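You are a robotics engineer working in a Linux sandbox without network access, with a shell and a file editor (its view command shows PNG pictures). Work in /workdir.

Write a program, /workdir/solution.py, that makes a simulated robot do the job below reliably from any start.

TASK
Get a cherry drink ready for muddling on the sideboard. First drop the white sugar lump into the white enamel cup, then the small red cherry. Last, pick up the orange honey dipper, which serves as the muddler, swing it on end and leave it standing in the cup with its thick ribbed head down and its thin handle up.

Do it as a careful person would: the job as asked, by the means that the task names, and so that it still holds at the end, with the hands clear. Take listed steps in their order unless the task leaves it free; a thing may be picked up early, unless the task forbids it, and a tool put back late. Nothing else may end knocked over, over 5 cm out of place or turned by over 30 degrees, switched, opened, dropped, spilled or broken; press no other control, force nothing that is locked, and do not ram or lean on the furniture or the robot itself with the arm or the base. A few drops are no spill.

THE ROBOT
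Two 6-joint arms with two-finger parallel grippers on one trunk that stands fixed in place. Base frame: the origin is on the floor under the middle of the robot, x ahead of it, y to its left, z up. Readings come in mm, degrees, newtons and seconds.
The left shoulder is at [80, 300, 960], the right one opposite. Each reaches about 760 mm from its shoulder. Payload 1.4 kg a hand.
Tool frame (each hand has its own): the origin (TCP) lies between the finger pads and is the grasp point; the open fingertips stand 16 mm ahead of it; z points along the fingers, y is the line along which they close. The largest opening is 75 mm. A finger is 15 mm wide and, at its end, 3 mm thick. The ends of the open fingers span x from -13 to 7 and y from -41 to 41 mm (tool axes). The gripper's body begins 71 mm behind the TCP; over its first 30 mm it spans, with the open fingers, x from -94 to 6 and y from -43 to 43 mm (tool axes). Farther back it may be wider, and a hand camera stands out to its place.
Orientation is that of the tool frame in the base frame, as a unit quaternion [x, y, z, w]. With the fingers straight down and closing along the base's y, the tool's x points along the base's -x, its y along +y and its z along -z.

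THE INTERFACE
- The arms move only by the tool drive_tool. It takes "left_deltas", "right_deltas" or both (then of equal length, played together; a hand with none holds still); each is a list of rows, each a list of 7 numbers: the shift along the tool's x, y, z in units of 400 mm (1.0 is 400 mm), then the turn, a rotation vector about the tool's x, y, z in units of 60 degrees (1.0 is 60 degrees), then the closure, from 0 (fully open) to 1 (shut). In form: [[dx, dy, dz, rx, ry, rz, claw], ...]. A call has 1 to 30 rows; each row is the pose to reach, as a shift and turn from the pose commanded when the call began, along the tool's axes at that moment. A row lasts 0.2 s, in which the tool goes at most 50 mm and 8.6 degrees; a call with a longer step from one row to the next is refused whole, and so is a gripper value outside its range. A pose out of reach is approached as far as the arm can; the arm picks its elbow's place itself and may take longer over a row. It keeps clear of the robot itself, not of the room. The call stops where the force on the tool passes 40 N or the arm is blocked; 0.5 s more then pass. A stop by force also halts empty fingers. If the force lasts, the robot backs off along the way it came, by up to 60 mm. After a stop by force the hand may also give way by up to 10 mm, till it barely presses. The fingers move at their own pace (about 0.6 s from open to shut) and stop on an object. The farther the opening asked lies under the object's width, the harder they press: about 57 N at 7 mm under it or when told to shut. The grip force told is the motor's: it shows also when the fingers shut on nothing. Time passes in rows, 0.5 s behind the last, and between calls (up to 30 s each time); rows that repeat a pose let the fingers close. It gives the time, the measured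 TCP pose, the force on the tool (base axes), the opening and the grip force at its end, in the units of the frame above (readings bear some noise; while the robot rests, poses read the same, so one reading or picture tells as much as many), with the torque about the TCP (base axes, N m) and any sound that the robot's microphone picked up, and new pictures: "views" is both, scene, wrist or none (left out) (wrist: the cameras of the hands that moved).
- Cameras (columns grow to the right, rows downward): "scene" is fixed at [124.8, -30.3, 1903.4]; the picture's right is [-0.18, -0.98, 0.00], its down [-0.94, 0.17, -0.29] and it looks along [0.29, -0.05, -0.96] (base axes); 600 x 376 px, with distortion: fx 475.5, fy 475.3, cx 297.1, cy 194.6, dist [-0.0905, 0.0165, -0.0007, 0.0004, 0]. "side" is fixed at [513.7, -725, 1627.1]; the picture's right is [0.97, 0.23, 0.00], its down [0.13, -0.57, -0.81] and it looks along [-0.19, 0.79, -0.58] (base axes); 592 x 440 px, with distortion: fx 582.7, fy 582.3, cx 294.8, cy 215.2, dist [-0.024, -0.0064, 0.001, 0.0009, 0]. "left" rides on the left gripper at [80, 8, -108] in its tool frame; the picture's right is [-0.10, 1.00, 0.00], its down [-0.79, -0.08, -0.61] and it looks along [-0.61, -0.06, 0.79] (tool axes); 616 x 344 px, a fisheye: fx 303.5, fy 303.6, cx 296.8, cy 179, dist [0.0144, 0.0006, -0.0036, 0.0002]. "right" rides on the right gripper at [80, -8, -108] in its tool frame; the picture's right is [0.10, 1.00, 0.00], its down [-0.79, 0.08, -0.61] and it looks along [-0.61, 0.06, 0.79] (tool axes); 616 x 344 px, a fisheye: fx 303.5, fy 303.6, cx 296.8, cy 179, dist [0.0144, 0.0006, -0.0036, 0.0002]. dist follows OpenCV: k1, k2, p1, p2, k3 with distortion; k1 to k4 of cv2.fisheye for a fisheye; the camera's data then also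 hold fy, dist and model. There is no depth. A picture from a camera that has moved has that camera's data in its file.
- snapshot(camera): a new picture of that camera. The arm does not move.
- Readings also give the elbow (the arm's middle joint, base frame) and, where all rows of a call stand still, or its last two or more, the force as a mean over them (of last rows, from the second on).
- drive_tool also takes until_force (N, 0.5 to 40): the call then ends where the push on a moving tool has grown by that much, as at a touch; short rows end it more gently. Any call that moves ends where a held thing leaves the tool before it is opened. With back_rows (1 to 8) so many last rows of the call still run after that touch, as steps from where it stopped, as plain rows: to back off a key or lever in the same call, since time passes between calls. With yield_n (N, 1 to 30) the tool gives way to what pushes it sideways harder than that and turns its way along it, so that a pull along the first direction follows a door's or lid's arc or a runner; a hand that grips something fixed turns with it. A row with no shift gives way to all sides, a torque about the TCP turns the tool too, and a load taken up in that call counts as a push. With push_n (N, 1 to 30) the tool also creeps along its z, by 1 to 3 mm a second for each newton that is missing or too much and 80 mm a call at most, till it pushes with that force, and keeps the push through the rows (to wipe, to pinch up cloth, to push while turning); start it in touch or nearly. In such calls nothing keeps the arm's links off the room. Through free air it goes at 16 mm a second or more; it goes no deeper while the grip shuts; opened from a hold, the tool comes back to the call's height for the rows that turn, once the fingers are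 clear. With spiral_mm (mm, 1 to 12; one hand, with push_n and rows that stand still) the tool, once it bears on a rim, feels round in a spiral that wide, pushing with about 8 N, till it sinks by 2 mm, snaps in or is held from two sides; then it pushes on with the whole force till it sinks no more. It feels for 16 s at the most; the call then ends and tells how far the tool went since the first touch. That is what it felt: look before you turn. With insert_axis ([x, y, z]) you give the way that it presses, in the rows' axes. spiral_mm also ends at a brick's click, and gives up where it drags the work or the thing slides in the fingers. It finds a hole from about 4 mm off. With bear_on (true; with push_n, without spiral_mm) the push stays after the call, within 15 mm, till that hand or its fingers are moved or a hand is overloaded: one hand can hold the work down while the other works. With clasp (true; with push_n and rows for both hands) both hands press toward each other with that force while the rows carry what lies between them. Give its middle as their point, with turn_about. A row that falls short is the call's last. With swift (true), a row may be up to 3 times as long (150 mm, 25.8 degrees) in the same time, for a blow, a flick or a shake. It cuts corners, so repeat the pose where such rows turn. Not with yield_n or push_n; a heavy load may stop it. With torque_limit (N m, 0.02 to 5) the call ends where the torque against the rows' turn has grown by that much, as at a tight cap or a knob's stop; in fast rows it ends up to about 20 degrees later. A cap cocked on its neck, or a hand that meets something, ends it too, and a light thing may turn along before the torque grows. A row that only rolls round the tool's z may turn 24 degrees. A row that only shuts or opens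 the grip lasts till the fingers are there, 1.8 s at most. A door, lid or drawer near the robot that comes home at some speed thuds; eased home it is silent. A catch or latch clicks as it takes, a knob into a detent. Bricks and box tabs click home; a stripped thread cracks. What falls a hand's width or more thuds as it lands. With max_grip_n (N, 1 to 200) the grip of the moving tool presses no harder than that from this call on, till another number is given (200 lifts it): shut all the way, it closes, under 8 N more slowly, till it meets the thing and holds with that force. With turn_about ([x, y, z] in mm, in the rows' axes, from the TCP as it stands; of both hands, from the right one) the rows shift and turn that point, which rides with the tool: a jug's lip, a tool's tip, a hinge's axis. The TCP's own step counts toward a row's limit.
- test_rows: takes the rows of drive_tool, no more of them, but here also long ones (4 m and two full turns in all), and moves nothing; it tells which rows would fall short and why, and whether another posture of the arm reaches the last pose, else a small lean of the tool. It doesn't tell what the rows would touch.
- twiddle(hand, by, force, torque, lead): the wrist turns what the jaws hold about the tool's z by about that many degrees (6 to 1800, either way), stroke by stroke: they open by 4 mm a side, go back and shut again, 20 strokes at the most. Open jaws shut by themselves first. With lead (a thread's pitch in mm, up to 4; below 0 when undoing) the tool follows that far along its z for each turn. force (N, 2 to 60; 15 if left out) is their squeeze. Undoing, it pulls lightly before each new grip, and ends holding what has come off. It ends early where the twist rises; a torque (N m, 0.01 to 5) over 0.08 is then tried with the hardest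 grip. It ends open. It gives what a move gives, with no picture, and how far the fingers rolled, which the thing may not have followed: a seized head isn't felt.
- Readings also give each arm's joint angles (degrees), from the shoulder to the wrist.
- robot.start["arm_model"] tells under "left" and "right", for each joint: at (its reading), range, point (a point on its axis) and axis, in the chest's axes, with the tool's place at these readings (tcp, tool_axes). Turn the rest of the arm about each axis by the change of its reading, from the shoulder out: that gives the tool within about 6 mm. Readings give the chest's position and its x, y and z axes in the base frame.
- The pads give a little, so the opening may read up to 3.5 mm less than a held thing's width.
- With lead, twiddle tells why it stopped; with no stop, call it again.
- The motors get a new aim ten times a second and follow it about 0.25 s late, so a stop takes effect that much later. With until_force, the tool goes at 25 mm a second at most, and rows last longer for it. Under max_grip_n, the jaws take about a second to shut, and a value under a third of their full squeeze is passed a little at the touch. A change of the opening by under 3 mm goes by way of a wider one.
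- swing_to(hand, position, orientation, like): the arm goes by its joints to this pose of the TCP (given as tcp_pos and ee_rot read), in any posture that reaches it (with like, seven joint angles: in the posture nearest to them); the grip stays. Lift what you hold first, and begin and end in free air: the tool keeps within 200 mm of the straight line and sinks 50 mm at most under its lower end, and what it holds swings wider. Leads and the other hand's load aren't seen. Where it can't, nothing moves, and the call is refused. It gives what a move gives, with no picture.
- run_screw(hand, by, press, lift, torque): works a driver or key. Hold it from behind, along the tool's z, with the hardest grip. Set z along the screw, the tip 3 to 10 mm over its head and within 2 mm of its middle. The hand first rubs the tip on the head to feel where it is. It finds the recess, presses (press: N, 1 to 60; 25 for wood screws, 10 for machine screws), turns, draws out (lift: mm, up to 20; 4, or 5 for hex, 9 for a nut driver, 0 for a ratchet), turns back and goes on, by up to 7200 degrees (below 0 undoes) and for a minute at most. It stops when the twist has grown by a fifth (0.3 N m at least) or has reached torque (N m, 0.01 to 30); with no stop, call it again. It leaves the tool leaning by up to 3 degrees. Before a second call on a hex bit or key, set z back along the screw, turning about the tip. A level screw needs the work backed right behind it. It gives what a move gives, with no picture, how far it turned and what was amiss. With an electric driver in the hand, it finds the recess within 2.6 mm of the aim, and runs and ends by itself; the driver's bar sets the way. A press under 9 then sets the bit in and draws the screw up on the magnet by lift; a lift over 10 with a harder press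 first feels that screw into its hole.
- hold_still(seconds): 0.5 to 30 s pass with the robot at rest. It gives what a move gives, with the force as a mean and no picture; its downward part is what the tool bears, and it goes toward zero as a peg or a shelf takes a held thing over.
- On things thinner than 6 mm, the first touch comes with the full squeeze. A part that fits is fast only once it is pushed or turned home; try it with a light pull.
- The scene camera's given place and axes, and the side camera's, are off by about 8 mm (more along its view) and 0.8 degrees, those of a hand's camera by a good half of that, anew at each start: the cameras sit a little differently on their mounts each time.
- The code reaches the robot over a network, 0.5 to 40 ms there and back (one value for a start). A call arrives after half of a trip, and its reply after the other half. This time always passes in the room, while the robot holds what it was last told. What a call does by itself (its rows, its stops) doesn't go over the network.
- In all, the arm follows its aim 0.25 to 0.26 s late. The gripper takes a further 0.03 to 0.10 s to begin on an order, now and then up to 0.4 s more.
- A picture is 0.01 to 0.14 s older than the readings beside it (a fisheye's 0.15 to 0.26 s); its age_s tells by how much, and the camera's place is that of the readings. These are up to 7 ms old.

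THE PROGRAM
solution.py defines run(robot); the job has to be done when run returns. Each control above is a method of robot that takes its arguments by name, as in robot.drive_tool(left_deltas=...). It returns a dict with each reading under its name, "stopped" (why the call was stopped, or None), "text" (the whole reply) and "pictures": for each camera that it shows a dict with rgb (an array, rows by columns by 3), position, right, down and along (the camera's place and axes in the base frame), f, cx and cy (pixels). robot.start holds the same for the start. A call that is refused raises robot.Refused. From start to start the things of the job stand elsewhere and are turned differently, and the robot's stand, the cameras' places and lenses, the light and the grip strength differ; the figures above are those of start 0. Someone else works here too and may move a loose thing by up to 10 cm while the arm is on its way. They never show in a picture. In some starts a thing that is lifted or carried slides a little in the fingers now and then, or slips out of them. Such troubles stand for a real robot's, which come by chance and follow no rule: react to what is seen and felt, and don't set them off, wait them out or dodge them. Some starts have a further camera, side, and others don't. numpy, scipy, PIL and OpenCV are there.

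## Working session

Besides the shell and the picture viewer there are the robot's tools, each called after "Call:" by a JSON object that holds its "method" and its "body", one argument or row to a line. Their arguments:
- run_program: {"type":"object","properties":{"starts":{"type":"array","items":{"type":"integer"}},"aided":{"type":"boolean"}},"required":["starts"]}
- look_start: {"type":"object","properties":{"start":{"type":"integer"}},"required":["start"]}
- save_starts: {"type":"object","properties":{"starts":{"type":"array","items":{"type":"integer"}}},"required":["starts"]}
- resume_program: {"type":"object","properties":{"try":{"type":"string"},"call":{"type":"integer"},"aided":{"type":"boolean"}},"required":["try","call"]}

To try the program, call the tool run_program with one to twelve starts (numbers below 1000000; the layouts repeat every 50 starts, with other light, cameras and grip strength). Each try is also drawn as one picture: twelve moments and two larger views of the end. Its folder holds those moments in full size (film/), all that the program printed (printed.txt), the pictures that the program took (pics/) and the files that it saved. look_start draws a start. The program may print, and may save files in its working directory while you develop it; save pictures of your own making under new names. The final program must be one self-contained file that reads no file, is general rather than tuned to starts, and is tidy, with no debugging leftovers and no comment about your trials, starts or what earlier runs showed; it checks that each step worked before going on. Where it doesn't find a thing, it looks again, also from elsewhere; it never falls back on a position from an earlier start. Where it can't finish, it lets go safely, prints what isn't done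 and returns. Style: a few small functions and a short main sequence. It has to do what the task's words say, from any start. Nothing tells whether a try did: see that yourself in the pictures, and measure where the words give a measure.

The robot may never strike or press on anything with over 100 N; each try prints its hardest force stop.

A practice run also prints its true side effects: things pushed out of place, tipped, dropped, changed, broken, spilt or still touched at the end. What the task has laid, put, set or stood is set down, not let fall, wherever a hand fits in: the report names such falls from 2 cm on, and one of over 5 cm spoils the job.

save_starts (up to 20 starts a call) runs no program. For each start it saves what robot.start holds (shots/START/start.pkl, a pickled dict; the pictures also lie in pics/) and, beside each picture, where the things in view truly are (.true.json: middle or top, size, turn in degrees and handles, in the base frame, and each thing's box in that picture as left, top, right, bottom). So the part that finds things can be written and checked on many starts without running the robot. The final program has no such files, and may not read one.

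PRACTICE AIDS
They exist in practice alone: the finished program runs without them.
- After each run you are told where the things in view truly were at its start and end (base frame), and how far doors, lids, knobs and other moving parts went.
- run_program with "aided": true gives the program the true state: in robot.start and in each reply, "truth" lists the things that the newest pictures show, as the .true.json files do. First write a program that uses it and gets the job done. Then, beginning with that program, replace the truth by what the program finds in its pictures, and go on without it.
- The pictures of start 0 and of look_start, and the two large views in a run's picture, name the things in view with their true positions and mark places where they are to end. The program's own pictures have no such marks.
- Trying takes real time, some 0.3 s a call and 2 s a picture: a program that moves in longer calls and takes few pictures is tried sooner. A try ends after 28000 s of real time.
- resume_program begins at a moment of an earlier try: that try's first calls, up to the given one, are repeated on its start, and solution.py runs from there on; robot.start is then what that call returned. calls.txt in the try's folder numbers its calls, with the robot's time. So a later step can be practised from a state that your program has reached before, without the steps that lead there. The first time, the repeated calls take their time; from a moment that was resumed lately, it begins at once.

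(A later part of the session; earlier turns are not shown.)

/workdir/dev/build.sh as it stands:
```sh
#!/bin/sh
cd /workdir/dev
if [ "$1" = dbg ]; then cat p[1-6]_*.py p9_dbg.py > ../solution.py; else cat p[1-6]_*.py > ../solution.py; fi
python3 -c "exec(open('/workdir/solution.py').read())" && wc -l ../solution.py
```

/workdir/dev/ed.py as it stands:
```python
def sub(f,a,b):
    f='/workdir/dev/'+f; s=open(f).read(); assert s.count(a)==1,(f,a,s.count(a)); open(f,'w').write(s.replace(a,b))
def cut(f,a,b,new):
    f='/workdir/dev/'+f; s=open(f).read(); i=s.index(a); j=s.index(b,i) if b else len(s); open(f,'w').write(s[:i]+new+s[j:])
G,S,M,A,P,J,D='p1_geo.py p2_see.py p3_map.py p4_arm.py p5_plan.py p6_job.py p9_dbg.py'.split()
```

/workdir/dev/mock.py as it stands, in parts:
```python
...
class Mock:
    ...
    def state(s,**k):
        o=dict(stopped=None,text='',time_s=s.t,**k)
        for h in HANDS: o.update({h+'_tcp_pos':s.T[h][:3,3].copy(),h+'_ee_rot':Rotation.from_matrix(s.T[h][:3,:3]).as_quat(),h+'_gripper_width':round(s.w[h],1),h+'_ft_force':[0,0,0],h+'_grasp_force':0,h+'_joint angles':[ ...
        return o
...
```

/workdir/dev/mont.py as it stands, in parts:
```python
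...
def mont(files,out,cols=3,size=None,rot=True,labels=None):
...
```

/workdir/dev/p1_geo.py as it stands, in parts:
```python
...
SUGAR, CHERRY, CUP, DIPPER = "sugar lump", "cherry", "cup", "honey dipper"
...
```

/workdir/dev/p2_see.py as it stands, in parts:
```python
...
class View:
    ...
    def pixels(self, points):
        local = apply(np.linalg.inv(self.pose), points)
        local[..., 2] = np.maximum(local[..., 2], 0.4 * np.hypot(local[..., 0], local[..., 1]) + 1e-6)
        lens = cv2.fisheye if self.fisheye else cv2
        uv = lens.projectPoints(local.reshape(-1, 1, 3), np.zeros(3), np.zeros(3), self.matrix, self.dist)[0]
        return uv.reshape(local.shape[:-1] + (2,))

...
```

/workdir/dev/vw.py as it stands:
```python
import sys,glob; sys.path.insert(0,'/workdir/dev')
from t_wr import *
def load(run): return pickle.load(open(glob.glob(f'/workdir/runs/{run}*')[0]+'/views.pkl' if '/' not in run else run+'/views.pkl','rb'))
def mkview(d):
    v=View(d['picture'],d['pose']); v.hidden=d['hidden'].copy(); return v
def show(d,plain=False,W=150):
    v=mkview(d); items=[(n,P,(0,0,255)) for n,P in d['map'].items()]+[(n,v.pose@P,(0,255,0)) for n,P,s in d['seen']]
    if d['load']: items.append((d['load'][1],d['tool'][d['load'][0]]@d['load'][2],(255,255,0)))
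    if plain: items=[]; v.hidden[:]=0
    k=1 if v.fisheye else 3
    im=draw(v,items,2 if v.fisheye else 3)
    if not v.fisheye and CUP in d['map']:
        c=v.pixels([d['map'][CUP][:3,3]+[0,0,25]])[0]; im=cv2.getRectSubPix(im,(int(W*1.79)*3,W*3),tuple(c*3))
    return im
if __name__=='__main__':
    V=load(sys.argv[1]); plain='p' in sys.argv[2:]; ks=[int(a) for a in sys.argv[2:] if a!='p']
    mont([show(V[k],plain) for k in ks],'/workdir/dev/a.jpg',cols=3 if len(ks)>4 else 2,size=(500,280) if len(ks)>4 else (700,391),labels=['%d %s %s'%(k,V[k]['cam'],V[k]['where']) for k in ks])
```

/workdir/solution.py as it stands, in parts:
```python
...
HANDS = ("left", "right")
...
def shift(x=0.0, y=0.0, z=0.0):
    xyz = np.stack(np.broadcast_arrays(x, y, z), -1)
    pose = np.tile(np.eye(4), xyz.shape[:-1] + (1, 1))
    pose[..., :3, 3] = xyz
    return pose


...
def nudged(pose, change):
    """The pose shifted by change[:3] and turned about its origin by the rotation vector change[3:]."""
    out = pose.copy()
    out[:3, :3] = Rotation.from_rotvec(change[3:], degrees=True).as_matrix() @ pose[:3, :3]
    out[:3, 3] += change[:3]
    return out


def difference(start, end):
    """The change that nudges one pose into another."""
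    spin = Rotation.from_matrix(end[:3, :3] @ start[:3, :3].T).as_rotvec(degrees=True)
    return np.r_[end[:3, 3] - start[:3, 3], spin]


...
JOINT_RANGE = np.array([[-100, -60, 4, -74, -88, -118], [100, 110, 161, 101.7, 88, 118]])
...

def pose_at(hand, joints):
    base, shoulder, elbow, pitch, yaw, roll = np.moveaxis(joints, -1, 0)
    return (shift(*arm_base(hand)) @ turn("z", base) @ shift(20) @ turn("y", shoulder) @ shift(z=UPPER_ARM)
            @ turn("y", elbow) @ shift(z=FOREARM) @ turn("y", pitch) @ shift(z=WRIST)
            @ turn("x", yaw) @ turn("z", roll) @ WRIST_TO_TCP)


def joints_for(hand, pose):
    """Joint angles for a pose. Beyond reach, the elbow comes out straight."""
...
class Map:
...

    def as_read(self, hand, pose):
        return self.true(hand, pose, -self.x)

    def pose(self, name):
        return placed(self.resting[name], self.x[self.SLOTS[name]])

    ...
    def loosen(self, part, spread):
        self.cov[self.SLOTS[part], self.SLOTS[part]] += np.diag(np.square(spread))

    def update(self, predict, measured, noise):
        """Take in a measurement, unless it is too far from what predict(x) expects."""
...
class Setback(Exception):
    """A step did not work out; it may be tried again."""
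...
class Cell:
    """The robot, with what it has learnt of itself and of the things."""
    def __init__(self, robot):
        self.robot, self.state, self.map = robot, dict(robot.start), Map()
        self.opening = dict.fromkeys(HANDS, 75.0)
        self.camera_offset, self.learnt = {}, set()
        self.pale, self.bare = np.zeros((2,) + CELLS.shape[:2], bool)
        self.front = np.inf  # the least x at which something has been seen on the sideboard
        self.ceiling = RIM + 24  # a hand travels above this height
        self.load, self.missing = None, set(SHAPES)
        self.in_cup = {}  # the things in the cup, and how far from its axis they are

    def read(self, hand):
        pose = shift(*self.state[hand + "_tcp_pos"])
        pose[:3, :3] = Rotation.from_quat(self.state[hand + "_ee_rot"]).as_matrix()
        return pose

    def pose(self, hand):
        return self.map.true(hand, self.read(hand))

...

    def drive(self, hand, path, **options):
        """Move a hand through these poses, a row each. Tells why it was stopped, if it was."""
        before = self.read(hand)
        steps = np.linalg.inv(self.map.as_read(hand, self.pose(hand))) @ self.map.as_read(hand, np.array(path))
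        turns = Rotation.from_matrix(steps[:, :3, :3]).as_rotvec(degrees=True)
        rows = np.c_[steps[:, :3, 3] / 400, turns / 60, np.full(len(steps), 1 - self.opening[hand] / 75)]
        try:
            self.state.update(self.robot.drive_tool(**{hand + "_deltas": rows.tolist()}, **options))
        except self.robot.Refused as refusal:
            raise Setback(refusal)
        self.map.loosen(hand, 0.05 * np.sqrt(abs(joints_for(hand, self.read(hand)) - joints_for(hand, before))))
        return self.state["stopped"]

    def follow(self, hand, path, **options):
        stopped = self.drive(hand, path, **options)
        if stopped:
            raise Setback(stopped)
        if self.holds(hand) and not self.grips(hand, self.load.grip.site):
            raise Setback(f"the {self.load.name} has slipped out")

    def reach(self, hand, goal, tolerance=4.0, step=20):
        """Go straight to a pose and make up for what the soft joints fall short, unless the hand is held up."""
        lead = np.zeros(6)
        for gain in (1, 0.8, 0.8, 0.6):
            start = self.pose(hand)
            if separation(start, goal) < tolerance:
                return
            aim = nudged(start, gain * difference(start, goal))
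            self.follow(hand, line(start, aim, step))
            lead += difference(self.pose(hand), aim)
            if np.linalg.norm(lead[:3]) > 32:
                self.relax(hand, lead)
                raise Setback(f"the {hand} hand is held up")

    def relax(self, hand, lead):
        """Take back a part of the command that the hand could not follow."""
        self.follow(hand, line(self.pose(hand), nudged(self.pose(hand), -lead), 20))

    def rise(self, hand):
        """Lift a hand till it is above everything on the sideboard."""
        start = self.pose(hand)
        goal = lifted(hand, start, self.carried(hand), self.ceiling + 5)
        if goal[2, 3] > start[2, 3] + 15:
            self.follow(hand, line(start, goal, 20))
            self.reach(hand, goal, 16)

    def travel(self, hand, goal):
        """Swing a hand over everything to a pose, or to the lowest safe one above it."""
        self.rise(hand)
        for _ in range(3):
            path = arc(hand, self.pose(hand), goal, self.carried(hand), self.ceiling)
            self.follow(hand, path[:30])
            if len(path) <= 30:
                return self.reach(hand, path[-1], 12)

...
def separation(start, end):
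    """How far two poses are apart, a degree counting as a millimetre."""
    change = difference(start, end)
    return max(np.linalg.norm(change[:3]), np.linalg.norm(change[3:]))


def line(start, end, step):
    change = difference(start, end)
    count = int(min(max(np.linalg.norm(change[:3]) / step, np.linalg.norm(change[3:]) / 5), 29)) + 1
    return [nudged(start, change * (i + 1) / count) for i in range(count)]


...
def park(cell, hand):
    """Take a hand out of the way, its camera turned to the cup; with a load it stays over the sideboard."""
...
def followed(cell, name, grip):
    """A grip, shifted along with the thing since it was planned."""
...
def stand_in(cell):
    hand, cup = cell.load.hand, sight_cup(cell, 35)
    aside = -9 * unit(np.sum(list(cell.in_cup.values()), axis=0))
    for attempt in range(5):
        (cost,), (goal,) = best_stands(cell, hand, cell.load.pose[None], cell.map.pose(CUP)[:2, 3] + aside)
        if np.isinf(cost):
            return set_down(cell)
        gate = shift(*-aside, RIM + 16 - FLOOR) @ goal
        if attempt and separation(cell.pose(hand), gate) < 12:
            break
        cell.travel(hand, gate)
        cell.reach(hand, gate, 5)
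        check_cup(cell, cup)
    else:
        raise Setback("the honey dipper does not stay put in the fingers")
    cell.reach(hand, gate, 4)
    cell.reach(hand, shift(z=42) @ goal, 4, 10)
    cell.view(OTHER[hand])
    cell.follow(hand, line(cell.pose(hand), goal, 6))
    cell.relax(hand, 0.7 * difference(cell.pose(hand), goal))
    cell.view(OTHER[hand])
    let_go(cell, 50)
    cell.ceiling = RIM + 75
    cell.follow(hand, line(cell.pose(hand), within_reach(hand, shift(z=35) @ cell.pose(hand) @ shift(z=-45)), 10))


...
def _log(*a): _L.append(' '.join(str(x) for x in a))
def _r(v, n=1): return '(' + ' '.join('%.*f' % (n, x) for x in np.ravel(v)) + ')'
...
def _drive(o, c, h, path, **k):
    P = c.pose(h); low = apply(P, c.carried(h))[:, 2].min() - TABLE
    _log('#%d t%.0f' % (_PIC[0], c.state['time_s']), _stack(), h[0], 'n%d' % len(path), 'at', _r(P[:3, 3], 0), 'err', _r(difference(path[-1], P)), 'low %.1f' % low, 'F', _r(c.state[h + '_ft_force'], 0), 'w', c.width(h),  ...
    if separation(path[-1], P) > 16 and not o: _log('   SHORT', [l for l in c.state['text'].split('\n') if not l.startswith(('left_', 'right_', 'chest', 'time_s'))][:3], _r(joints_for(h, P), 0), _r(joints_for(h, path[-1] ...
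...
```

```bash
cd /workdir && cat dev/lg.py; grep -n "SETBACK" runs/011_start0/log.txt | head -2; n=$(grep -n "SETBACK" runs/011_start0/log.txt | head -1 | cut -d: -f1); sed -n "$((n-14)),$((n+8))p" runs/011_start0/log.txt | cut -c1-330
```

```text
import sys,glob,re
pat=re.compile(sys.argv[2] if len(sys.argv)>2 else 'PLAN|SETBACK|SHORT|HELD|T:[a-z]|NEW|MISSING|CPU|Error|STOP')
for f in sorted(glob.glob(f'/workdir/runs/{sys.argv[1]}*/log.txt')):
    print('==',f.split('/')[3]); last=None
    for l in open(f).read().split('\n'):
        if pat.search(l) and l!=last:
            print(re.sub(r'<(pick_up|stand_in|drop_in|bring_in)|look<','',l)[:int(sys.argv[3]) if len(sys.argv)>3 else 230]); last=l
96:SETBACK the left hand is held up
105:SETBACK the left hand is held up
#100 t105 travel<park<is_in_cup l n14 at (287 228 1076) err (1.8 -0.9 2.1 0.1 -0.5 0.7) low 170.4 F (2 -2 2) w 74.9 0.0  
#101 view31 scene look<is_in_cup T:sug(535 23 900 0 894) che(547 -1 904 81 887)
#103 view32 left look<is_in_cup T:
#105 view33 right look<is_in_cup T: | Shon e0.7 s0.93 | Scup e0.5 s1.00 | Lhon e1.7 s0.79 | Lcup e2.7 s0.97 | Rhon e0.5 s0.80 | Rcup e0.8 s0.91
   MISSING {'cherry'}
PLAN honey dipper left direct 61 cost 2.7 tilt -28 bank 0 (-65 36 69 65 -26 113)
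PLAN honey dipper left direct 61 cost 2.7 tilt -28 bank 0 (-65 36 69 65 -26 113)
#106 t115 travel<pick_up l n27 at (341 -66 1010) err (2.4 16.1 6.7 -4.1 1.8 4.4) low 102.1 F (-1 2 -1) w 28.0 0.1  
   SHORT ['left hand out of reach, approached as far as the arm can: row 26 (row 26: the arm would meet the other arm; short by 17.0 mm and 5.0 degrees)', "left joints allow a turn about the tool's z of: [10.0, 0.0]"] (-66 29 56 84 -24 106) (-68 32 53 85 -27 110) [66.6, 28.1, 0.0, 71.3, 71.7, 116.6, -105.1]
#107 t116 reach<travel<pick_up l n2 at (341 -66 1010) err (2.4 16.1 6.7 -4.1 1.8 4.4) low 102.1 F (-1 3 0) w 28.0 0.1  
   SHORT ['left hand out of reach, approached as far as the arm can: row 1 (row 1: the arm would meet the other arm; short by 9.0 mm and 3.0 degrees)', "left joints allow a turn about the tool's z of: [10.0, 0.0]"] (-66 29 56 84 -24 106) (-68 32 53 85 -27 110) [66.6, 28.1, 0.0, 71.3, 71.7, 116.6, -105.1]
#108 t117 reach<travel<pick_up l n2 at (341 -66 1010) err (2.0 12.9 5.4 -3.3 1.5 3.5) low 102.1 F (-1 1 -1) w 28.0 0.1  
#109 t118 reach<travel<pick_up l n2 at (341 -66 1010) err (2.0 12.9 5.4 -3.3 1.5 3.5) low 102.1 F (-0 3 -1) w 28.0 0.1  
#110 t119 relax<reach<travel l n4 at (347 -26 1022) err (0.3 -1.6 -5.1 1.4 -0.1 -0.5) low 112.5 F (3 -8 3) w 28.0 0.0  
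SETBACK the left hand is held up
PLAN honey dipper left direct 61 cost 2.7 tilt -28 bank 0 (-65 36 69 65 -26 113)
PLAN honey dipper left direct 61 cost 2.7 tilt -28 bank 0 (-65 36 69 65 -26 113)
#111 t122 travel<pick_up l n5 at (342 -66 1013) err (3.6 15.7 10.0 -5.1 2.1 4.7) low 105.1 F (-2 6 -2) w 28.0 0.0  
   SHORT ['left hand out of reach, approached as far as the arm can: row 5 (row 5: the arm would meet the other arm; short by 16.0 mm and 5.0 degrees)', "left joints allow a turn about the tool's z of: [10.0, 0.0]"] (-65 29 56 84 -23 106) (-68 32 53 85 -27 110) [66.3, 27.9, 0.0, 70.8, 71.6, 115.9, -105.1]
#112 t122 reach<travel<pick_up l n2 at (342 -66 1013) err (3.6 15.6 10.0 -5.1 2.1 4.7) low 105.1 F (-1 6 -3) w 28.0 0.1  
   SHORT ['left hand out of reach, approached as far as the arm can: row 1 (row 1: the arm would meet the other arm; short by 9.0 mm and 4.0 degrees)', "left joints allow a turn about the tool's z of: [10.0, 0.0]"] (-65 29 56 84 -23 106) (-68 32 53 85 -27 110) [66.3, 27.9, 0.0, 70.8, 71.6, 115.9, -105.1]
#113 t123 reach<travel<pick_up l n2 at (342 -66 1013) err (2.9 12.5 8.0 -4.0 1.7 3.8) low 105.1 F (-2 6 -2) w 28.0 0.0  
#114 t124 relax<reach<travel l n3 at (348 -41 1028) err (0.2 -2.4 -2.9 1.6 -0.6 -0.9) low 118.4 F (1 -5 2) w 28.0 0.0  
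```

```bash
cd /workdir && for s in 1 5 6; do echo == $s; grep -n "NEW" runs/011_start$s/log.txt | cut -c1-260 | sed -n 2,5p; done
```

```text
== 1
29:#34 view10 left look<pick_up T:sug(537 241 896 0 890) | Lche e3.8 s0.96 | Lsug e76.6 s1.00 NEW(544 249)
65:#77 view23 right look<is_in_cup T: | Scup e0.1 s1.00 | Shon e0.6 s1.00 | Sche e2.8 s0.55 | Lcup e6.8 s0.99 | Lche e0.7 s0.85 | Lhon e3.6 s0.74 | Lsug e-1.0 s0.80 NEW(320 -169) | Rhon e1.8 s0.94 | Rcup e1.8 s0.96 | Rche e4.8 s0.75
== 5
57:#69 view20 right look<is_in_cup T: | Scup e0.3 s1.00 | Shon e0.6 s1.00 | Sche e0.9 s0.90 | Lche e2.3 s1.00 | Lhon e3.7 s0.95 | Lcup e0.7 s0.83 | Lsug e-1.0 s0.85 NEW(317 -211) | Rhon e2.0 s0.67 | Rcup e3.7 s0.83 | Rche e1.0 s1.00
== 6
51:#64 view20 right look<is_in_cup T: | Sche e0.6 s0.90 | Shon e1.0 s0.97 | Scup e0.7 s1.00 | Lche e1.0 s1.00 | Lcup e1.1 s0.91 | Lhon e0.7 s0.89 | Lsug e-1.0 s0.95 NEW(330 -187) | Rhon e2.6 s0.81 | Rcup e5.0 s0.93 | Rche e2.1 s0.80
```

```bash
cd /workdir && python3 - <<'E'
import sys; sys.path.insert(0,'/workdir/dev')
from vw import *
ims=[];lab=[]
for r,k in(('011_start1',22),('011_start5',19),('011_start6',19),('011_start0',33)):
    V=load(r); ims.append(show(V[k])); lab.append('%s %d %s'%(r,k,V[k]['cam']))
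mont(ims,'/workdir/dev/a.jpg',cols=2,size=(700,391),labels=lab)
E
```

```text
(no output)
```

View /workdir/dev/a.jpg

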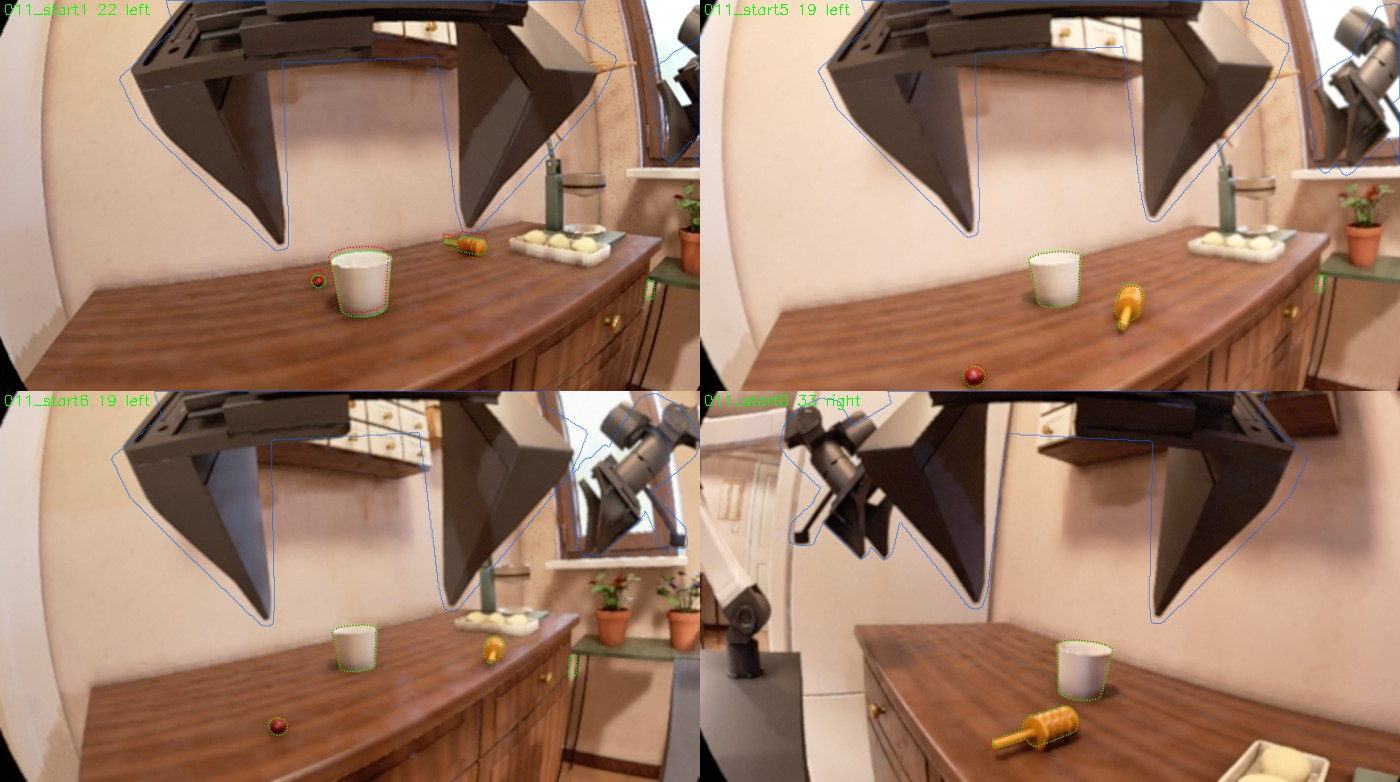

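```bash
cd /workdir && tail -n 48 runs/011_start2/log.txt | grep -E "view|SETB|MISS|stand_in" | cut -c1-290 | head -26; echo; n=$(grep -n "SETBACK" runs/011_start7/log.txt | head -1 | cut -d: -f1); sed -n "$((n-12)),$((n+2))p" runs/011_start7/log.txt | cut -c1-330
```

```text
#154 view48 right look<is_in_cup T: | Scup e1.8 s0.96 | Lcup e2.5 s0.94 | Lhon e-1.0 s0.78 NEW(635 -263) | Rcup e2.7 s0.89
#157 view49 right look<bring_in<pick_up T: | Rcup e8.6 s0.90
   MISSING {'honey dipper'}
#160 view50 right look<bring_in<pick_up T: | Rcup e0.6 s0.88
   MISSING {'honey dipper'}
#163 view51 right look<bring_in<pick_up T:
   MISSING {'honey dipper'}
#165 view52 scene look<pick_up T:
#167 view53 right look<pick_up T: | Scup e1.2 s0.90
   MISSING {'honey dipper'}
SETBACK the honey dipper is not where it was
#169 view54 scene look<search T: | Scup e1.0 s0.90
   MISSING {'honey dipper'}
#172 view55 left look<search T: | Lcup e0.9 s0.90
   MISSING {'honey dipper'}
#175 view56 left look<search T:
   MISSING {'honey dipper'}
#178 view57 left look<search T:
   MISSING {'honey dipper'}
#181 view58 left look<search T: | Lcup e1.5 s0.94
   MISSING {'honey dipper'}
#185 view59 right look<search T: | Rcup e1.2 s0.89
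   MISSING {'honey dipper'}
#188 view60 right look<search T:
   MISSING {'honey dipper'}
#191 view61 right look<search T:

#139 t149 travel<stand_in l n3 at (564 93 1094) err (-2.6 0.9 8.0 -0.6 -1.0 0.4) low 102.0 F (-6 1 -4) w 9.1 33.8  
#140 t150 reach<stand_in l n2 at (570 90 1085) err (-5.8 2.1 7.2 -0.6 -1.6 0.0) low 92.9 F (-4 2 -2) w 9.1 33.1  
#141 t151 reach<stand_in l n1 at (571 91 1090) err (-3.8 1.8 11.0 -0.8 -2.1 0.1) low 98.1 F (1 -1 0) w 9.1 33.3  
#142 t152 reach<stand_in l n1 at (570 90 1085) err (-4.9 1.3 4.8 -0.5 -1.0 -0.2) low 93.1 F (-1 -1 0) w 9.1 33.3  
#143 t152 reach<stand_in l n1 at (570 90 1080) err (-3.4 1.2 -0.4 -0.2 -0.4 -0.0) low 88.4 F (-4 1 -1) w 9.1 33.8  
#145 view42 left look<check_cup<stand_in T:hon(576 81 1023 96 972)
#147 view43 right look<check_cup<stand_in T: | HELD was ang 48.0 grip(4 0 16) foot(-4 1 979) | HELD fit ang 47.0 grip(7 0 18) foot(-6 2 975) | Rcup e2.3 s0.75
#148 t156 reach<stand_in l n1 at (570 90 1080) err (-6.3 2.2 -0.8 -0.1 -0.1 -0.2) low 85.2 F (-4 1 -3) w 9.1 32.9  
#149 t156 reach<stand_in l n1 at (569 89 1076) err (-5.6 1.0 -5.2 0.4 0.7 -0.1) low 80.4 F (-2 1 0) w 9.1 33.1  
#150 t157 reach<stand_in l n1 at (570 90 1057) err (-5.2 1.7 -22.7 1.3 3.0 -0.0) low 61.0 F (3 -1 -3) w 9.1 33.6  
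   SHORT ["left hand out of reach, approached as far as the arm can: row 1 (row 1: the arm can't take that pose from this posture; short by 6.0 mm and 0.0 degrees)", "left joints allow a turn about the tool's z of: [110.0, -120.0]"] (-22 52 1 87 1 1) (-22 51 0 86 1 1) [23.1, 52.5, 0.0, 13.7, 70.5, 87.7, -5.3]
#151 t158 relax<reach<stand_in l n2 at (558 93 1042) err (5.5 -1.8 13.7 -1.1 -2.9 0.1) low 45.7 F (13 -4 5) w 9.1 33.1  
SETBACK the left hand is held up
#153 t161 rise<recover l n3 at (549 96 1101) err (-1.4 0.4 5.4 -0.2 -0.3 -0.0) low 105.6 F (4 -0 2) w 9.1 33.7  
#154 t162 travel<sight_cup<stand_in l n3 at (500 48 1086) err (3.1 -2.6 -5.6 0.2 0.8 -0.3) low 88.8 F (6 -4 5) w 9.1 33.0  
```

```bash
cd /workdir && grep -E "PLAN hon" runs/011_start8/log.txt; n=$(grep -n "held up" runs/011_start8/log.txt | head -1 | cut -d: -f1); sed -n "$((n-16)),$((n))p" runs/011_start8/log.txt | cut -c1-300
```

```text
PLAN honey dipper right relay 0 cost 8.1 tilt 28 bank 0 (17 42 52 59 -4 -7)
PLAN honey dipper right relay 0 cost 8.1 tilt 24 bank 0 (17 44 47 65 -4 -8)
#176 view55 right look<pick_up T: | Rhon e0.7 s0.64
#177 t180 reach<pick_up r n1 at (549 -150 908) err (-0.2 0.3 -0.8 0.0 -0.1 0.1) low 1.4 F (2 1 4) w 58.0 0.0  
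#178 t182 set_opening<pick_up r n1 at (549 -151 907) err (-0.1 -0.7 -1.6 0.0 0.4 -0.1) low -0.3 F (-2 -1 1) w 27.4 21.5 {'max_grip_n': 25} 
#179 t184 rise<pick_up r n6 at (545 -153 1004) err (-0.2 -0.9 -4.6 -0.2 0.2 -0.2) low 94.5 F (-8 -2 -5) w 27.4 22.0  
#180 t187 travel<set_down r n10 at (315 -52 1000) err (2.5 -0.3 -3.1 -0.7 0.7 -0.7) low 90.4 F (4 3 2) w 27.4 21.7  
#181 view56 scene look<set_down T:hon(314 -33 984 3 964)
#183 view57 left look<set_down T:hon(314 -33 983 3 964)
#185 view58 right look<set_down T: | Scup e0.9 s0.94 | Lcup e1.0 s0.90 | Rcup e7.6 s0.90
#186 t191 reach<set_down r n3 at (318 -42 956) err (-0.2 0.1 7.1 0.6 -0.8 0.2) low 46.8 F (0 -0 2) w 27.2 21.9  
#187 t192 reach<set_down r n2 at (323 -35 922) err (2.0 1.4 2.4 0.8 -0.7 0.2) low 12.1 F (-4 -4 3) w 27.6 22.2  
#188 t192 reach<set_down r n1 at (324 -35 921) err (1.2 -0.0 12.1 0.8 -0.8 0.2) low 11.7 F (-1 -2 9) w 27.6 21.4  
#189 t193 reach<set_down r n1 at (325 -33 921) err (2.0 1.5 9.5 0.7 -0.9 -0.1) low 11.4 F (-2 -4 13) w 27.6 22.0  
#190 t194 reach<set_down r n1 at (326 -31 920) err (3.4 3.4 8.4 1.1 -1.1 -0.1) low 10.2 F (-4 -4 16) w 27.6 22.1  
#191 t195 reach<set_down r n1 at (327 -31 920) err (2.7 2.8 6.3 1.1 -0.9 -0.1) low 9.9 F (-0 -5 19) w 27.6 22.1  
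#192 t196 relax<reach<set_down r n2 at (327 -29 921) err (-8.6 -6.2 -34.8 -3.5 3.5 -0.1) low 11.3 F (-4 -4 2) w 27.6 22.0  
   SHORT ["right joints allow a turn about the tool's z of: [140.0, -100.0]"] (44 11 93 50 -7 -15) (44 8 91 51 -7 -15) [45.1, 11.1, 0.0, 107.4, 38.7, 82.7, -18.6]
SETBACK the right hand is held up
```

```bash
cd /workdir && python3 - <<'E'
import sys; sys.path.insert(0,'/workdir/dev')
from vw import *
ims=[];lab=[]
for r,k in(('011_start8',55),('011_start8',58),('011_start8',57),('011_start2',47),('011_start7',42),('011_start7',43)):
    V=load(r); ims.append(show(V[k])); lab.append('%s %d %s'%(r,k,V[k]['cam']))
mont(ims,'/workdir/dev/a.jpg',cols=2,size=(700,391),labels=lab)
E
grep -E "PLAN hon|HELD" runs/011_start7/log.txt | cut -c1-250 | head -5
```

```text
PLAN honey dipper left direct 61 cost 1.2 tilt -16 bank 0 (-10 40 57 79 16 -104)
PLAN honey dipper left direct 61 cost 1.2 tilt -16 bank 0 (-10 40 57 79 16 -104)
#137 view41 right look<check_cup<sight_cup T: | HELD was ang 16.0 grip(-5 0 3) foot(-129 -18 998) | HELD fit ang 48.0 grip(4 0 16) foot(-88 -35 964) | Lcup e3.4 s0.88 | Rcup e1.8 s0.58
#147 view43 right look<check_cup<stand_in T: | HELD was ang 48.0 grip(4 0 16) foot(-4 1 979) | HELD fit ang 47.0 grip(7 0 18) foot(-6 2 975) | Rcup e2.3 s0.75
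#159 view46 right look<check_cup<sight_cup T: | HELD was ang 47.0 grip(7 0 18) foot(-86 -36 980) | HELD fit ang 50.0 grip(10 0 20) foot(-83 -37 977) | Lcup e6.5 s0.89 | Rcup e6.5 s0.70
```

View /workdir/dev/a.jpg

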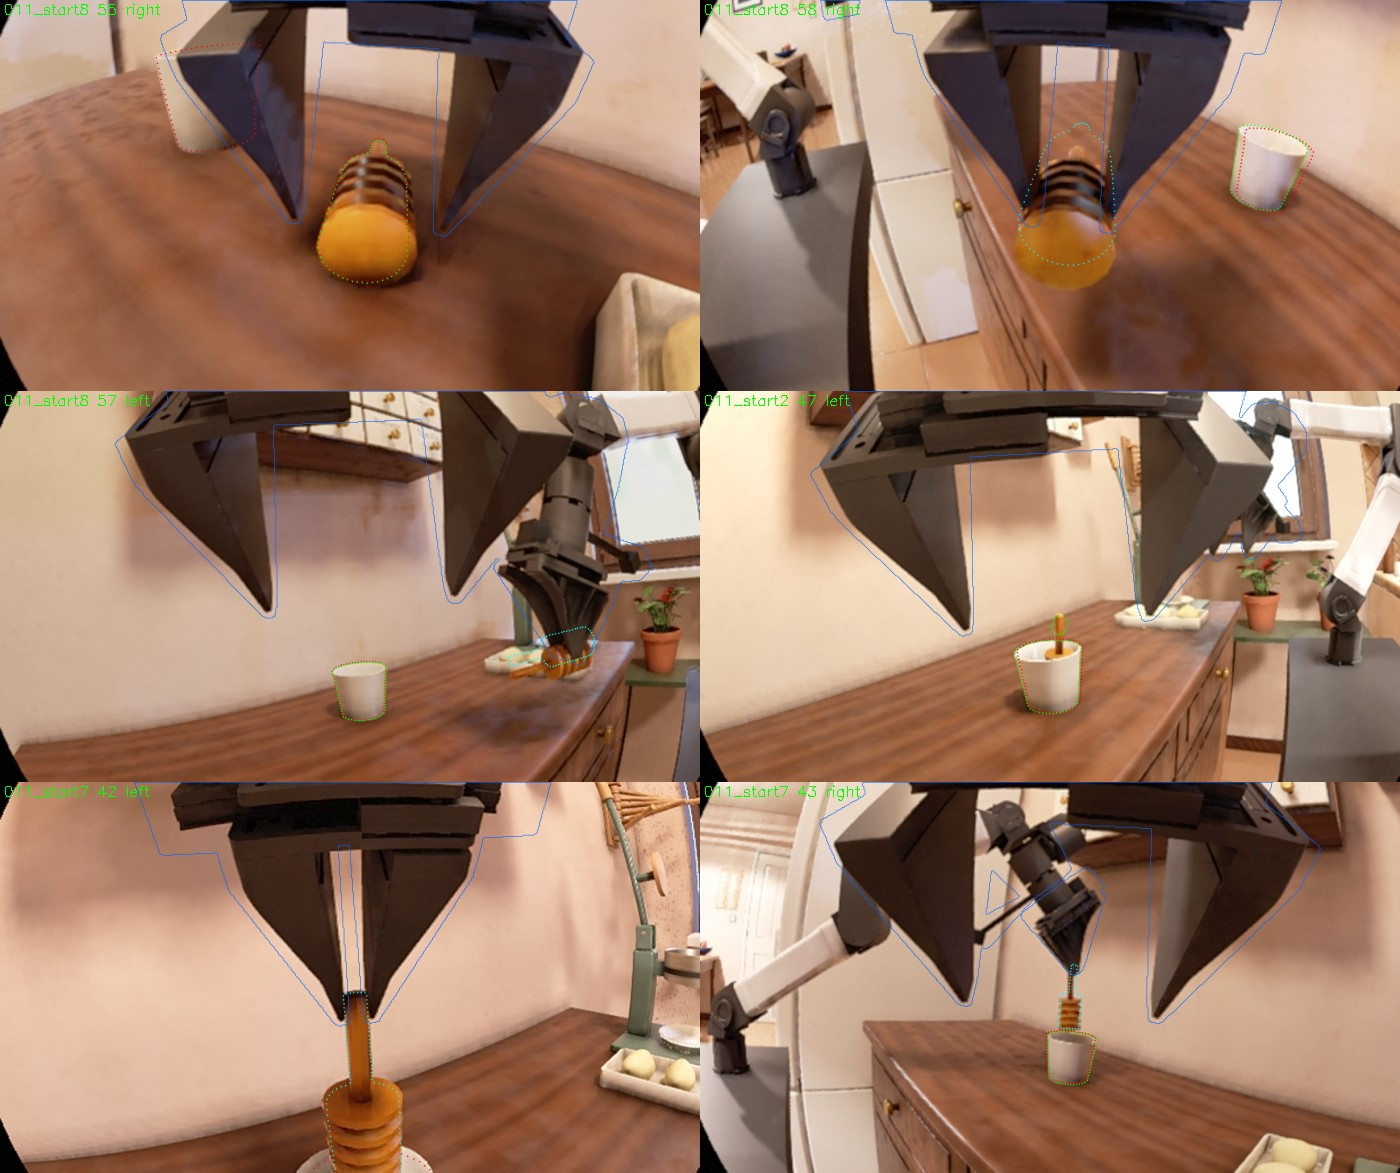

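```bash
cd /workdir && cp -r dev /tmp/dev_bak_011 && cat > /tmp/e.py <<'E'
import sys; sys.path.insert(0,'/workdir/dev')
from ed import *
cut(A,'    def drive(self','    def follow','''    def joints(self, hand):
        return joints_for(hand, self.read(hand))

    def call(self, control, **arguments):
        try:
            self.state.update(getattr(self.robot, control)(**arguments))
        except self.robot.Refused as refusal:
            raise Setback(refusal)

    def drive(self, hand, path, **options):
        """Move a hand through these poses, a row each. Tells why it was stopped, if it was."""
        before, moves = self.joints(hand), joints_for(hand, np.array(path)) - joints_for(hand, self.pose(hand))
        aims = np.clip(self.aim[hand] + moves, *JOINT_RANGE)
        steps = np.linalg.inv(pose_at(hand, self.aim[hand])) @ pose_at(hand, aims)
        turns = Rotation.from_matrix(steps[:, :3, :3]).as_rotvec(degrees=True)
        rows = np.c_[steps[:, :3, 3] / 400, turns / 60, np.full(len(steps), 1 - self.opening[hand] / 75)]
        self.call("drive_tool", **{hand + "_deltas": rows.tolist()}, **options)
        self.aim[hand] = self.joints(hand) if self.state["stopped"] else aims[-1]
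        self.map.loosen(hand, 0.05 * np.sqrt(abs(self.joints(hand) - before)))
        return self.state["stopped"]

    def restate_aim(self, hand):
        """Give an arm its aim outright, since rows only ever add to it."""
        aim = pose_at(hand, self.aim[hand])
        self.call("swing_to", hand=hand, position=aim[:3, 3].tolist(), like=list(self.state[hand + "_joint angles"]),
                  orientation=Rotation.from_matrix(aim[:3, :3]).as_quat().tolist())

''')
cut(A,'    def reach(self','    def rise','''    def reach(self, hand, goal, tolerance=4.0, step=20):
        """Go straight to a pose and make up for what the soft joints fall short, unless the hand is held up."""
        for gain in (1, 0.8, 0.8, 0.6):
            start = self.pose(hand)
            if separation(start, goal) < tolerance:
                return
            self.follow(hand, line(start, nudged(start, gain * difference(start, goal)), step))
            if separation(self.read(hand), pose_at(hand, self.aim[hand])) > 45:
                self.relax(hand)
                raise Setback(f"the {hand} hand is held up")

    def relax(self, hand):
        """Take back most of the command that the hand has not followed."""
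        lead = self.aim[hand] - self.joints(hand)
        self.follow(hand, line(self.pose(hand), pose_at(hand, joints_for(hand, self.pose(hand)) - 0.7 * lead), 20))

''')
sub(A,'''        self.opening = dict.fromkeys(HANDS, 75.0)
''','''        self.opening = dict.fromkeys(HANDS, 75.0)
        self.aim = {hand: self.joints(hand) for hand in HANDS}  # the joint angles that are commanded
''')
sub(A,'''        self.rise(hand)
        for _ in range(3):''','''        self.rise(hand)
        self.restate_aim(hand)
        for _ in range(3):''')
cut(M,'    def as_read','    def pose','')
sub(J,"cell.relax(hand, 0.7 * difference(cell.pose(hand), goal))","cell.relax(hand)")
sub(D,"'low %.1f' % low,","'lead', _r(difference(c.read(h), pose_at(h, c.aim[h]))[:3], 0), 'el%.0f' % c.joints(h)[2], 'low %.1f' % low,")
E
python3 /tmp/e.py; dev/build.sh dbg; cat >> solution.py <<'E'

def _exp(robot):
    cell = Cell(robot)
    for hand in HANDS:
        start = cell.pose(hand)
        cell.follow(hand, line(start, shift(z=max(1010 - start[2, 3], 0)) @ start, 30))
        t=cell.state['time_s']; a=cell.read(hand); cell.restate_aim(hand)
        _log('SYNC', cell.state['time_s']-t, _r(difference(a, cell.read(hand))), 'lead', _r(difference(cell.read(hand), pose_at(hand, cell.aim[hand]))), cell.state['text'][:200].replace('\n',' / '))
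        park(cell, hand)
    hand='left'
    for j in ([-22,50,30,60,0,0],[-22,55,15,62,0,0],[-10,58,10,55,10,30],[-25,45,12,80,0,0],[-25,25,70,50,0,0],[-20,62,8,50,0,0]):
        goal=pose_at(hand,np.array(j,float))
        cell.travel(hand, goal)
        _log('GOAL', j, _r(goal[:3,3],0))
        cell.reach(hand, goal, 1.5)
        _log('RES', _r(difference(goal,cell.pose(hand))))
        t=cell.state['time_s']; a=cell.read(hand); cell.restate_aim(hand)
        _log('SYNC', cell.state['time_s']-t, _r(difference(a, cell.read(hand))))
_run=_exp
E
```

```text
1232 ../solution.py
```

Call:
{"method": "run_program", "body": {
  "starts": [7],
  "aided": true
}}

```text
start 7: the program ran to its end; ended at 50 s after 45 calls; force stops 0; side effects: none; picture: runs/012_start7/film.png
truly, at the start (base frame, mm): sugar lump middle [524.0, 241.0, 896.0], turned -24.0 degrees; enamel cup middle [589.0, 78.0, 925.0], turned 169.0 degrees; cherry middle [612.0, 240.0, 900.0], turned -57.0 degrees; honey dipper middle [508.0, 90.0, 906.0], turned 92.0 degrees; boiled potato middle [436.0, -290.0, 913.0], turned 72.0 degrees; boiled potato dish middle [496.0, -290.0, 902.0], turned -90.0 degrees; boiled potato middle [496.0, -290.0, 913.0], turned 99.0 degrees; left sideboard drawer middle [488.0, 270.0, 774.0], slid to 0.0 (shut 0.0, open 256.0); right sideboard drawer middle [488.0, -270.0, 774.0], slid to 0.0 (shut 0.0, open 256.0); ricer saucer middle [513.0, -440.0, 910.0], turned -90.0 degrees; boiled potato middle [556.0, -290.0, 913.0], turned 81.0 degrees; potato ricer middle [529.0, -440.0, 983.0], turned -90.0 degrees
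truly, at the end (base frame, mm): sugar lump middle [524.0, 241.0, 896.0], turned -24.0 degrees; enamel cup middle [588.0, 67.0, 925.0], turned 169.0 degrees; cherry middle [612.0, 240.0, 900.0], turned -57.0 degrees; honey dipper middle [508.0, 90.0, 906.0], turned 92.0 degrees; boiled potato middle [436.0, -290.0, 913.0], turned 72.0 degrees; boiled potato middle [496.0, -290.0, 913.0], turned 99.0 degrees; boiled potato dish middle [496.0, -290.0, 902.0], turned -90.0 degrees; boiled potato middle [556.0, -290.0, 913.0], turned 81.0 degrees; ricer saucer middle [513.0, -440.0, 910.0], turned -90.0 degrees; left sideboard drawer middle [488.0, 270.0, 774.0], slid to 0.0 (shut 0.0, open 256.0); potato ricer middle [529.0, -440.0, 983.0], turned -90.0 degrees; right sideboard drawer middle [488.0, -270.0, 774.0], slid to 0.0 (shut 0.0, open 256.0); nutmeg drawer middle [704.0, 115.0, 1358.0], slid to 0.0 (shut 0.0, open 98.0); cinnamon drawer middle [704.0, 0.0, 1358.0], slid to 0.0 (shut 0.0, open 98.0); bay leaf drawer middle [704.0, 230.0, 1358.0], slid to 0.0 (shut 0.0, open 98.0); potato ricer lever middle [621.0, -440.0, 1211.0], turned to 98.0 degrees (shut 0.0, open 98.0)
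truly, parts that move: left sideboard drawer slides from 0 (shut) to 256 (open) mm: 0 at the start, 0 to 0 on the way, 0 at the end; right sideboard drawer slides from 0 (shut) to 256 (open) mm: 0 at the start, 0 to 0 on the way, 0 at the end; potato ricer lever turns from 0 (shut) to 98 (open) degrees: 98 at the start, 98 to 98 on the way, 98 at the end; nutmeg drawer slides from 0 (shut) to 98 (open) mm: 0 at the start, 0 to 0 on the way, 0 at the end; cinnamon drawer slides from 0 (shut) to 98 (open) mm: 0 at the start, 0 to 0 on the way, 0 at the end; bay leaf drawer slides from 0 (shut) to 98 (open) mm: 0 at the start, 0 to 0 on the way, 0 at the end; star anise drawer slides from 0 (shut) to 98 (open) mm: 0 at the start, 0 to 0 on the way, 0 at the end
```

```bash
cd /workdir && cut -c1-250 runs/012*/log.txt | sed -e 's/ w 7.*//' -e 's/<_exp//' | head -70
```

```text
#1 t2 _exp l n5 at (308 298 1006) err (0.3 -1.6 -4.1 0.0 0.3 -0.1) lead (-0 2 4) el80 low 99.6 F (-2 2 -3)
SYNC 0.6999999999999997 (-0.7 1.4 1.3 0.0 0.1 0.2) lead (0.4 0.2 2.8 -0.0 -0.5 -0.1) time_s: 2.3 / left_tcp_pos: [307.5, 299.6, 1007.2] / left_ee_rot: [0.004, 1.0, 0.003, 0.001] / left_ft_force: [-1.0, 0.1, -0.9] / left_ft_torque: [-0.01, -0.04, 0.0]
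#4 t6 travel<park l n13 at (291 231 1080) err (0.2 1.2 3.9 0.2 -0.2 0.6) lead (-1 -1 -1) el104 low 175.2 F (1 1 3)
#5 t8 _exp r n5 at (305 -296 1007) err (-1.1 1.4 -3.2 -0.0 0.7 0.0) lead (1 -1 3) el80 low 100.5 F (-3 -1 -4)
SYNC 0.7000000000000002 (0.4 -1.4 0.0 -0.0 0.0 -0.1) lead (0.7 -0.1 3.2 0.0 -0.7 0.1) time_s: 8.5 / left_tcp_pos: [291.4, 230.8, 1079.9] / left_ee_rot: [0.28, 0.858, -0.131, 0.41] / left_ft_force: [1.2, 1.3, 1.8] / left_ft_torque: [0.07, 0.05, 0.04] 
#8 t12 travel<park r n13 at (291 -230 1080) err (0.2 -0.3 3.9 -0.0 -0.3 -0.3) lead (-1 -0 0) el104 low 175.2 F (2 -0 2)
#10 t17 travel l n14 at (608 79 1010) err (1.9 -0.7 9.8 -0.7 -1.3 -0.6) lead (-3 -1 -9) el17 low 104.0 F (-12 5 -4)
GOAL [-22, 50, 30, 60, 0, 0] (608 79 961)
#11 t18 reach l n3 at (604 80 944) err (-4.6 1.6 -17.4 0.9 2.3 0.2) lead (1 -2 8) el31 low 37.6 F (-9 4 -5)
   SHORT ["left joints allow a turn about the tool's z of: [120.0, -120.0]"] (-22 51 31 60 -0 -0) (-22 50 30 60 -0 -0) [22.0, 51.0, 0.0, 44.7, 46.7, 90.1, 0.2]
#12 t19 reach l n1 at (608 79 959) err (0.8 -0.2 1.5 -0.1 0.0 0.1) lead (-0 -1 7) el29 low 53.2 F (-6 2 -3)
#13 t19 reach l n1 at (609 78 959) err (0.3 -0.1 -1.9 0.2 0.1 -0.2) lead (-0 -1 9) el30 low 52.9 F (8 -3 1)
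#14 t20 reach l n1 at (608 78 959) err (-0.1 -0.1 -1.0 0.1 0.1 -0.1) lead (-0 -1 10) el30 low 53.3 F (-2 2 -3)
RES (-0.0 -0.1 -1.9 0.2 0.2 -0.1)
SYNC 0.7999999999999972 (0.0 -0.3 1.3 -0.1 -0.1 0.1)
#16 t22 rise<travel l n3 at (605 80 1017) err (0.6 0.3 12.2 -0.6 -1.6 0.0) lead (-1 -1 -4) el22 low 111.5 F (8 -3 2)
#18 t24 travel l n2 at (636 66 1005) err (-1.3 -0.5 0.2 -0.0 0.0 0.0) lead (1 -1 -1) el16 low 99.4 F (-0 0 -0)
GOAL [-22, 55, 15, 62, 0, 0] (637 67 1004)
RES (-1.3 -0.5 0.2 -0.0 0.0 0.0)
SYNC 0.7000000000000028 (0.9 0.5 -1.3 0.0 0.0 0.0)
#21 t27 travel l n6 at (707 176 1020) err (0.4 -2.4 -10.7 0.4 1.5 0.1) lead (-0 1 11) el17 low 103.4 F (2 -0 1)
GOAL [-10, 58, 10, 55, 10, 30] (708 178 1031)
#22 t28 reach l n1 at (710 178 1058) err (2.1 -0.7 26.9 -0.9 -3.5 -0.2) lead (-2 2 -16) el9 low 140.6 F (-11 1 -2)
   SHORT ["left joints allow a turn about the tool's z of: [80.0, 0.0]"] (-10 56 9 54 10 30) (-10 58 10 55 10 30) [9.9, 56.3, 0.0, 23.4, 39.7, 79.7, -29.9]
#23 t29 reach l n2 at (707 180 1021) err (-1.3 1.4 -15.7 0.2 1.9 -0.0) lead (-1 1 0) el12 low 104.1 F (10 -3 3)
#24 t30 reach l n1 at (710 179 1038) err (1.6 0.1 9.1 -0.3 -1.3 -0.1) lead (-3 1 -9) el10 low 121.1 F (6 -1 1)
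#25 t30 reach l n1 at (707 179 1015) err (-1.6 0.1 -19.1 0.4 2.3 -0.1) lead (-1 0 10) el11 low 98.1 F (10 -1 1)
   SHORT ["left joints allow a turn about the tool's z of: [80.0, 0.0]"] (-10 59 11 55 10 30) (-10 58 10 55 10 30) [9.9, 58.6, 0.0, 25.0, 41.4, 79.8, -30.1]
RES (-1.1 0.3 -16.2 0.3 1.9 -0.2)
SYNC 0.8000000000000007 (-1.7 -0.3 -0.2 0.1 0.2 0.0)
#28 t34 travel l n7 at (560 71 1088) err (3.5 2.7 9.4 -0.1 -1.2 -0.1) lead (-3 -2 -1) el17 low 182.2 F (9 -5 6)
GOAL [-25, 45, 12, 80, 0, 0] (558 68 1079)
#29 t35 reach l n1 at (557 68 1085) err (-1.2 0.7 6.0 -0.4 -0.9 0.2) lead (-2 -3 -6) el15 low 178.9 F (4 -2 4)
#30 t36 reach l n1 at (557 68 1077) err (-1.3 -0.2 -2.7 0.2 0.3 0.2) lead (-1 -2 -4) el15 low 171.3 F (-7 3 -4)
#31 t37 reach l n1 at (558 67 1078) err (-0.1 -0.7 -0.4 0.1 0.1 0.2) lead (-1 -2 -3) el12 low 172.1 F (-8 4 -5)
RES (-0.4 -0.8 -0.7 0.1 0.1 0.2)
SYNC 0.6999999999999957 (0.0 0.0 0.1 0.0 0.0 0.0)
#34 t40 travel l n5 at (500 92 996) err (1.0 -3.4 -5.0 0.4 1.1 -0.1) lead (-0 1 4) el58 low 88.8 F (8 -4 3)
GOAL [-25, 25, 70, 50, 0, 0] (499 95 955)
#35 t41 reach l n3 at (499 96 954) err (0.1 0.5 -1.7 0.1 0.6 0.1) lead (-0 1 5) el69 low 47.0 F (6 -3 1)
#36 t42 reach l n1 at (499 96 956) err (-0.5 0.8 0.5 0.0 -0.2 -0.2) lead (0 -0 5) el70 low 49.0 F (4 -2 0)
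RES (-0.5 0.9 0.2 0.1 -0.1 -0.2)
SYNC 0.7999999999999972 (-0.1 -0.2 -0.1 0.0 0.0 0.0)
#38 t44 rise<travel l n3 at (499 97 1008) err (0.8 0.6 2.6 -0.3 -0.6 0.1) lead (-1 -0 2) el59 low 101.7 F (-4 2 -3)
#40 t46 travel l n8 at (694 69 1022) err (0.4 -0.6 4.6 0.0 -0.4 -0.1) lead (-0 2 -1) el14 low 97.5 F (-10 3 -3)
GOAL [-20, 62, 8, 50, 0, 0] (695 69 1012)
#41 t47 reach l n1 at (697 67 1034) err (1.6 -1.8 21.5 -1.0 -2.7 -0.1) lead (-1 4 -23) el7 low 105.6 F (0 -1 1)
   SHORT ["left joints allow a turn about the tool's z of: [120.0, -120.0]"] (-20 61 7 49 0 0) (-20 62 8 50 -0 -0) [20.1, 60.8, 0.0, 21.2, 35.2, 90.0, 0.0]
#42 t48 reach l n1 at (692 70 990) err (-3.9 1.4 -26.1 1.1 3.3 0.0) lead (2 3 4) el10 low 78.0 F (3 -2 1)
   SHORT ["left joints allow a turn about the tool's z of: [120.0, -120.0]"] (-20 63 10 50 0 -0) (-20 62 8 50 0 0) [20.0, 62.9, 0.0, 22.8, 37.3, 89.9, 0.1]
#43 t49 reach l n1 at (690 71 991) err (-4.1 1.9 -17.1 0.9 2.6 0.1) lead (6 1 21) el9 low 79.5 F (-15 6 -6)
   SHORT ["left joints allow a turn about the tool's z of: [120.0, -120.0]"] (-20 63 9 52 0 -0) (-20 62 9 50 0 -0) [20.0, 63.1, 0.0, 22.0, 38.3, 90.1, 0.1]
#44 t49 reach l n1 at (693 71 987) err (-0.2 1.4 -16.3 0.7 1.8 0.1) lead (6 -0 37) el7 low 76.0 F (-18 7 -7)
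   SHORT ["left joints allow a turn about the tool's z of: [30.0, -30.0]"] (-20 64 7 52 -0 0) (-20 62 9 51 0 -0) [19.9, 64.4, 0.0, 20.3, 38.6, 89.9, 0.0]
RES (-2.2 2.2 -24.8 1.1 3.1 0.1)
SYNC 0.8999999999999986 (4.9 -1.9 22.5 -1.3 -3.4 0.0)
CPU 1
```

```bash
cd /workdir && for s in 2 4 7; do grep -o "hon([0-9 -]*)" runs/011_start$s/log.txt | tail -n 3 | tr '\n' ' '; echo; done; python3 - <<'E'
import sys; sys.path.insert(0,'/workdir/dev')
from vw import *
ims=[];lab=[]
for r in('011_start2','011_start4','011_start7'):
    V=load(r); ks=[k for k,d in enumerate(V) if d['where'].startswith('stand_in')][-1:]+[k for k,d in enumerate(V) if 'is_in_cup' in d['where'] and d['cam']!='scene' and d['truth'][DIPPER]['centre'][2]>930][:2]
    for k in ks:
        d=V[k]; v=mkview(d); c=v.pixels([d['map'][CUP][:3,3]+[0,0,35]])[0]
        im=cv2.getRectSubPix(np.ascontiguousarray(np.clip(255*(v.rgb/255)**.7,0,255).astype(np.uint8)[...,::-1]),(130,110),tuple(c))[::-1,::-1]
        ims.append(np.ascontiguousarray(im)); lab.append('%s %d %s'%(r[4:],k,d['cam']))
mont(ims,'/workdir/dev/a.jpg',cols=3,size=(325,275),labels=lab)
E
```

```text
hon(433 20 988 94 936) hon(436 18 961 95 909) hon(430 12 955 96 903) 
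hon(618 106 992 95 940) hon(619 107 963 96 912) hon(620 106 959 108 906) 
hon(570 83 996 92 945) hon(574 80 966 93 915) hon(579 62 957 83 904) 
```

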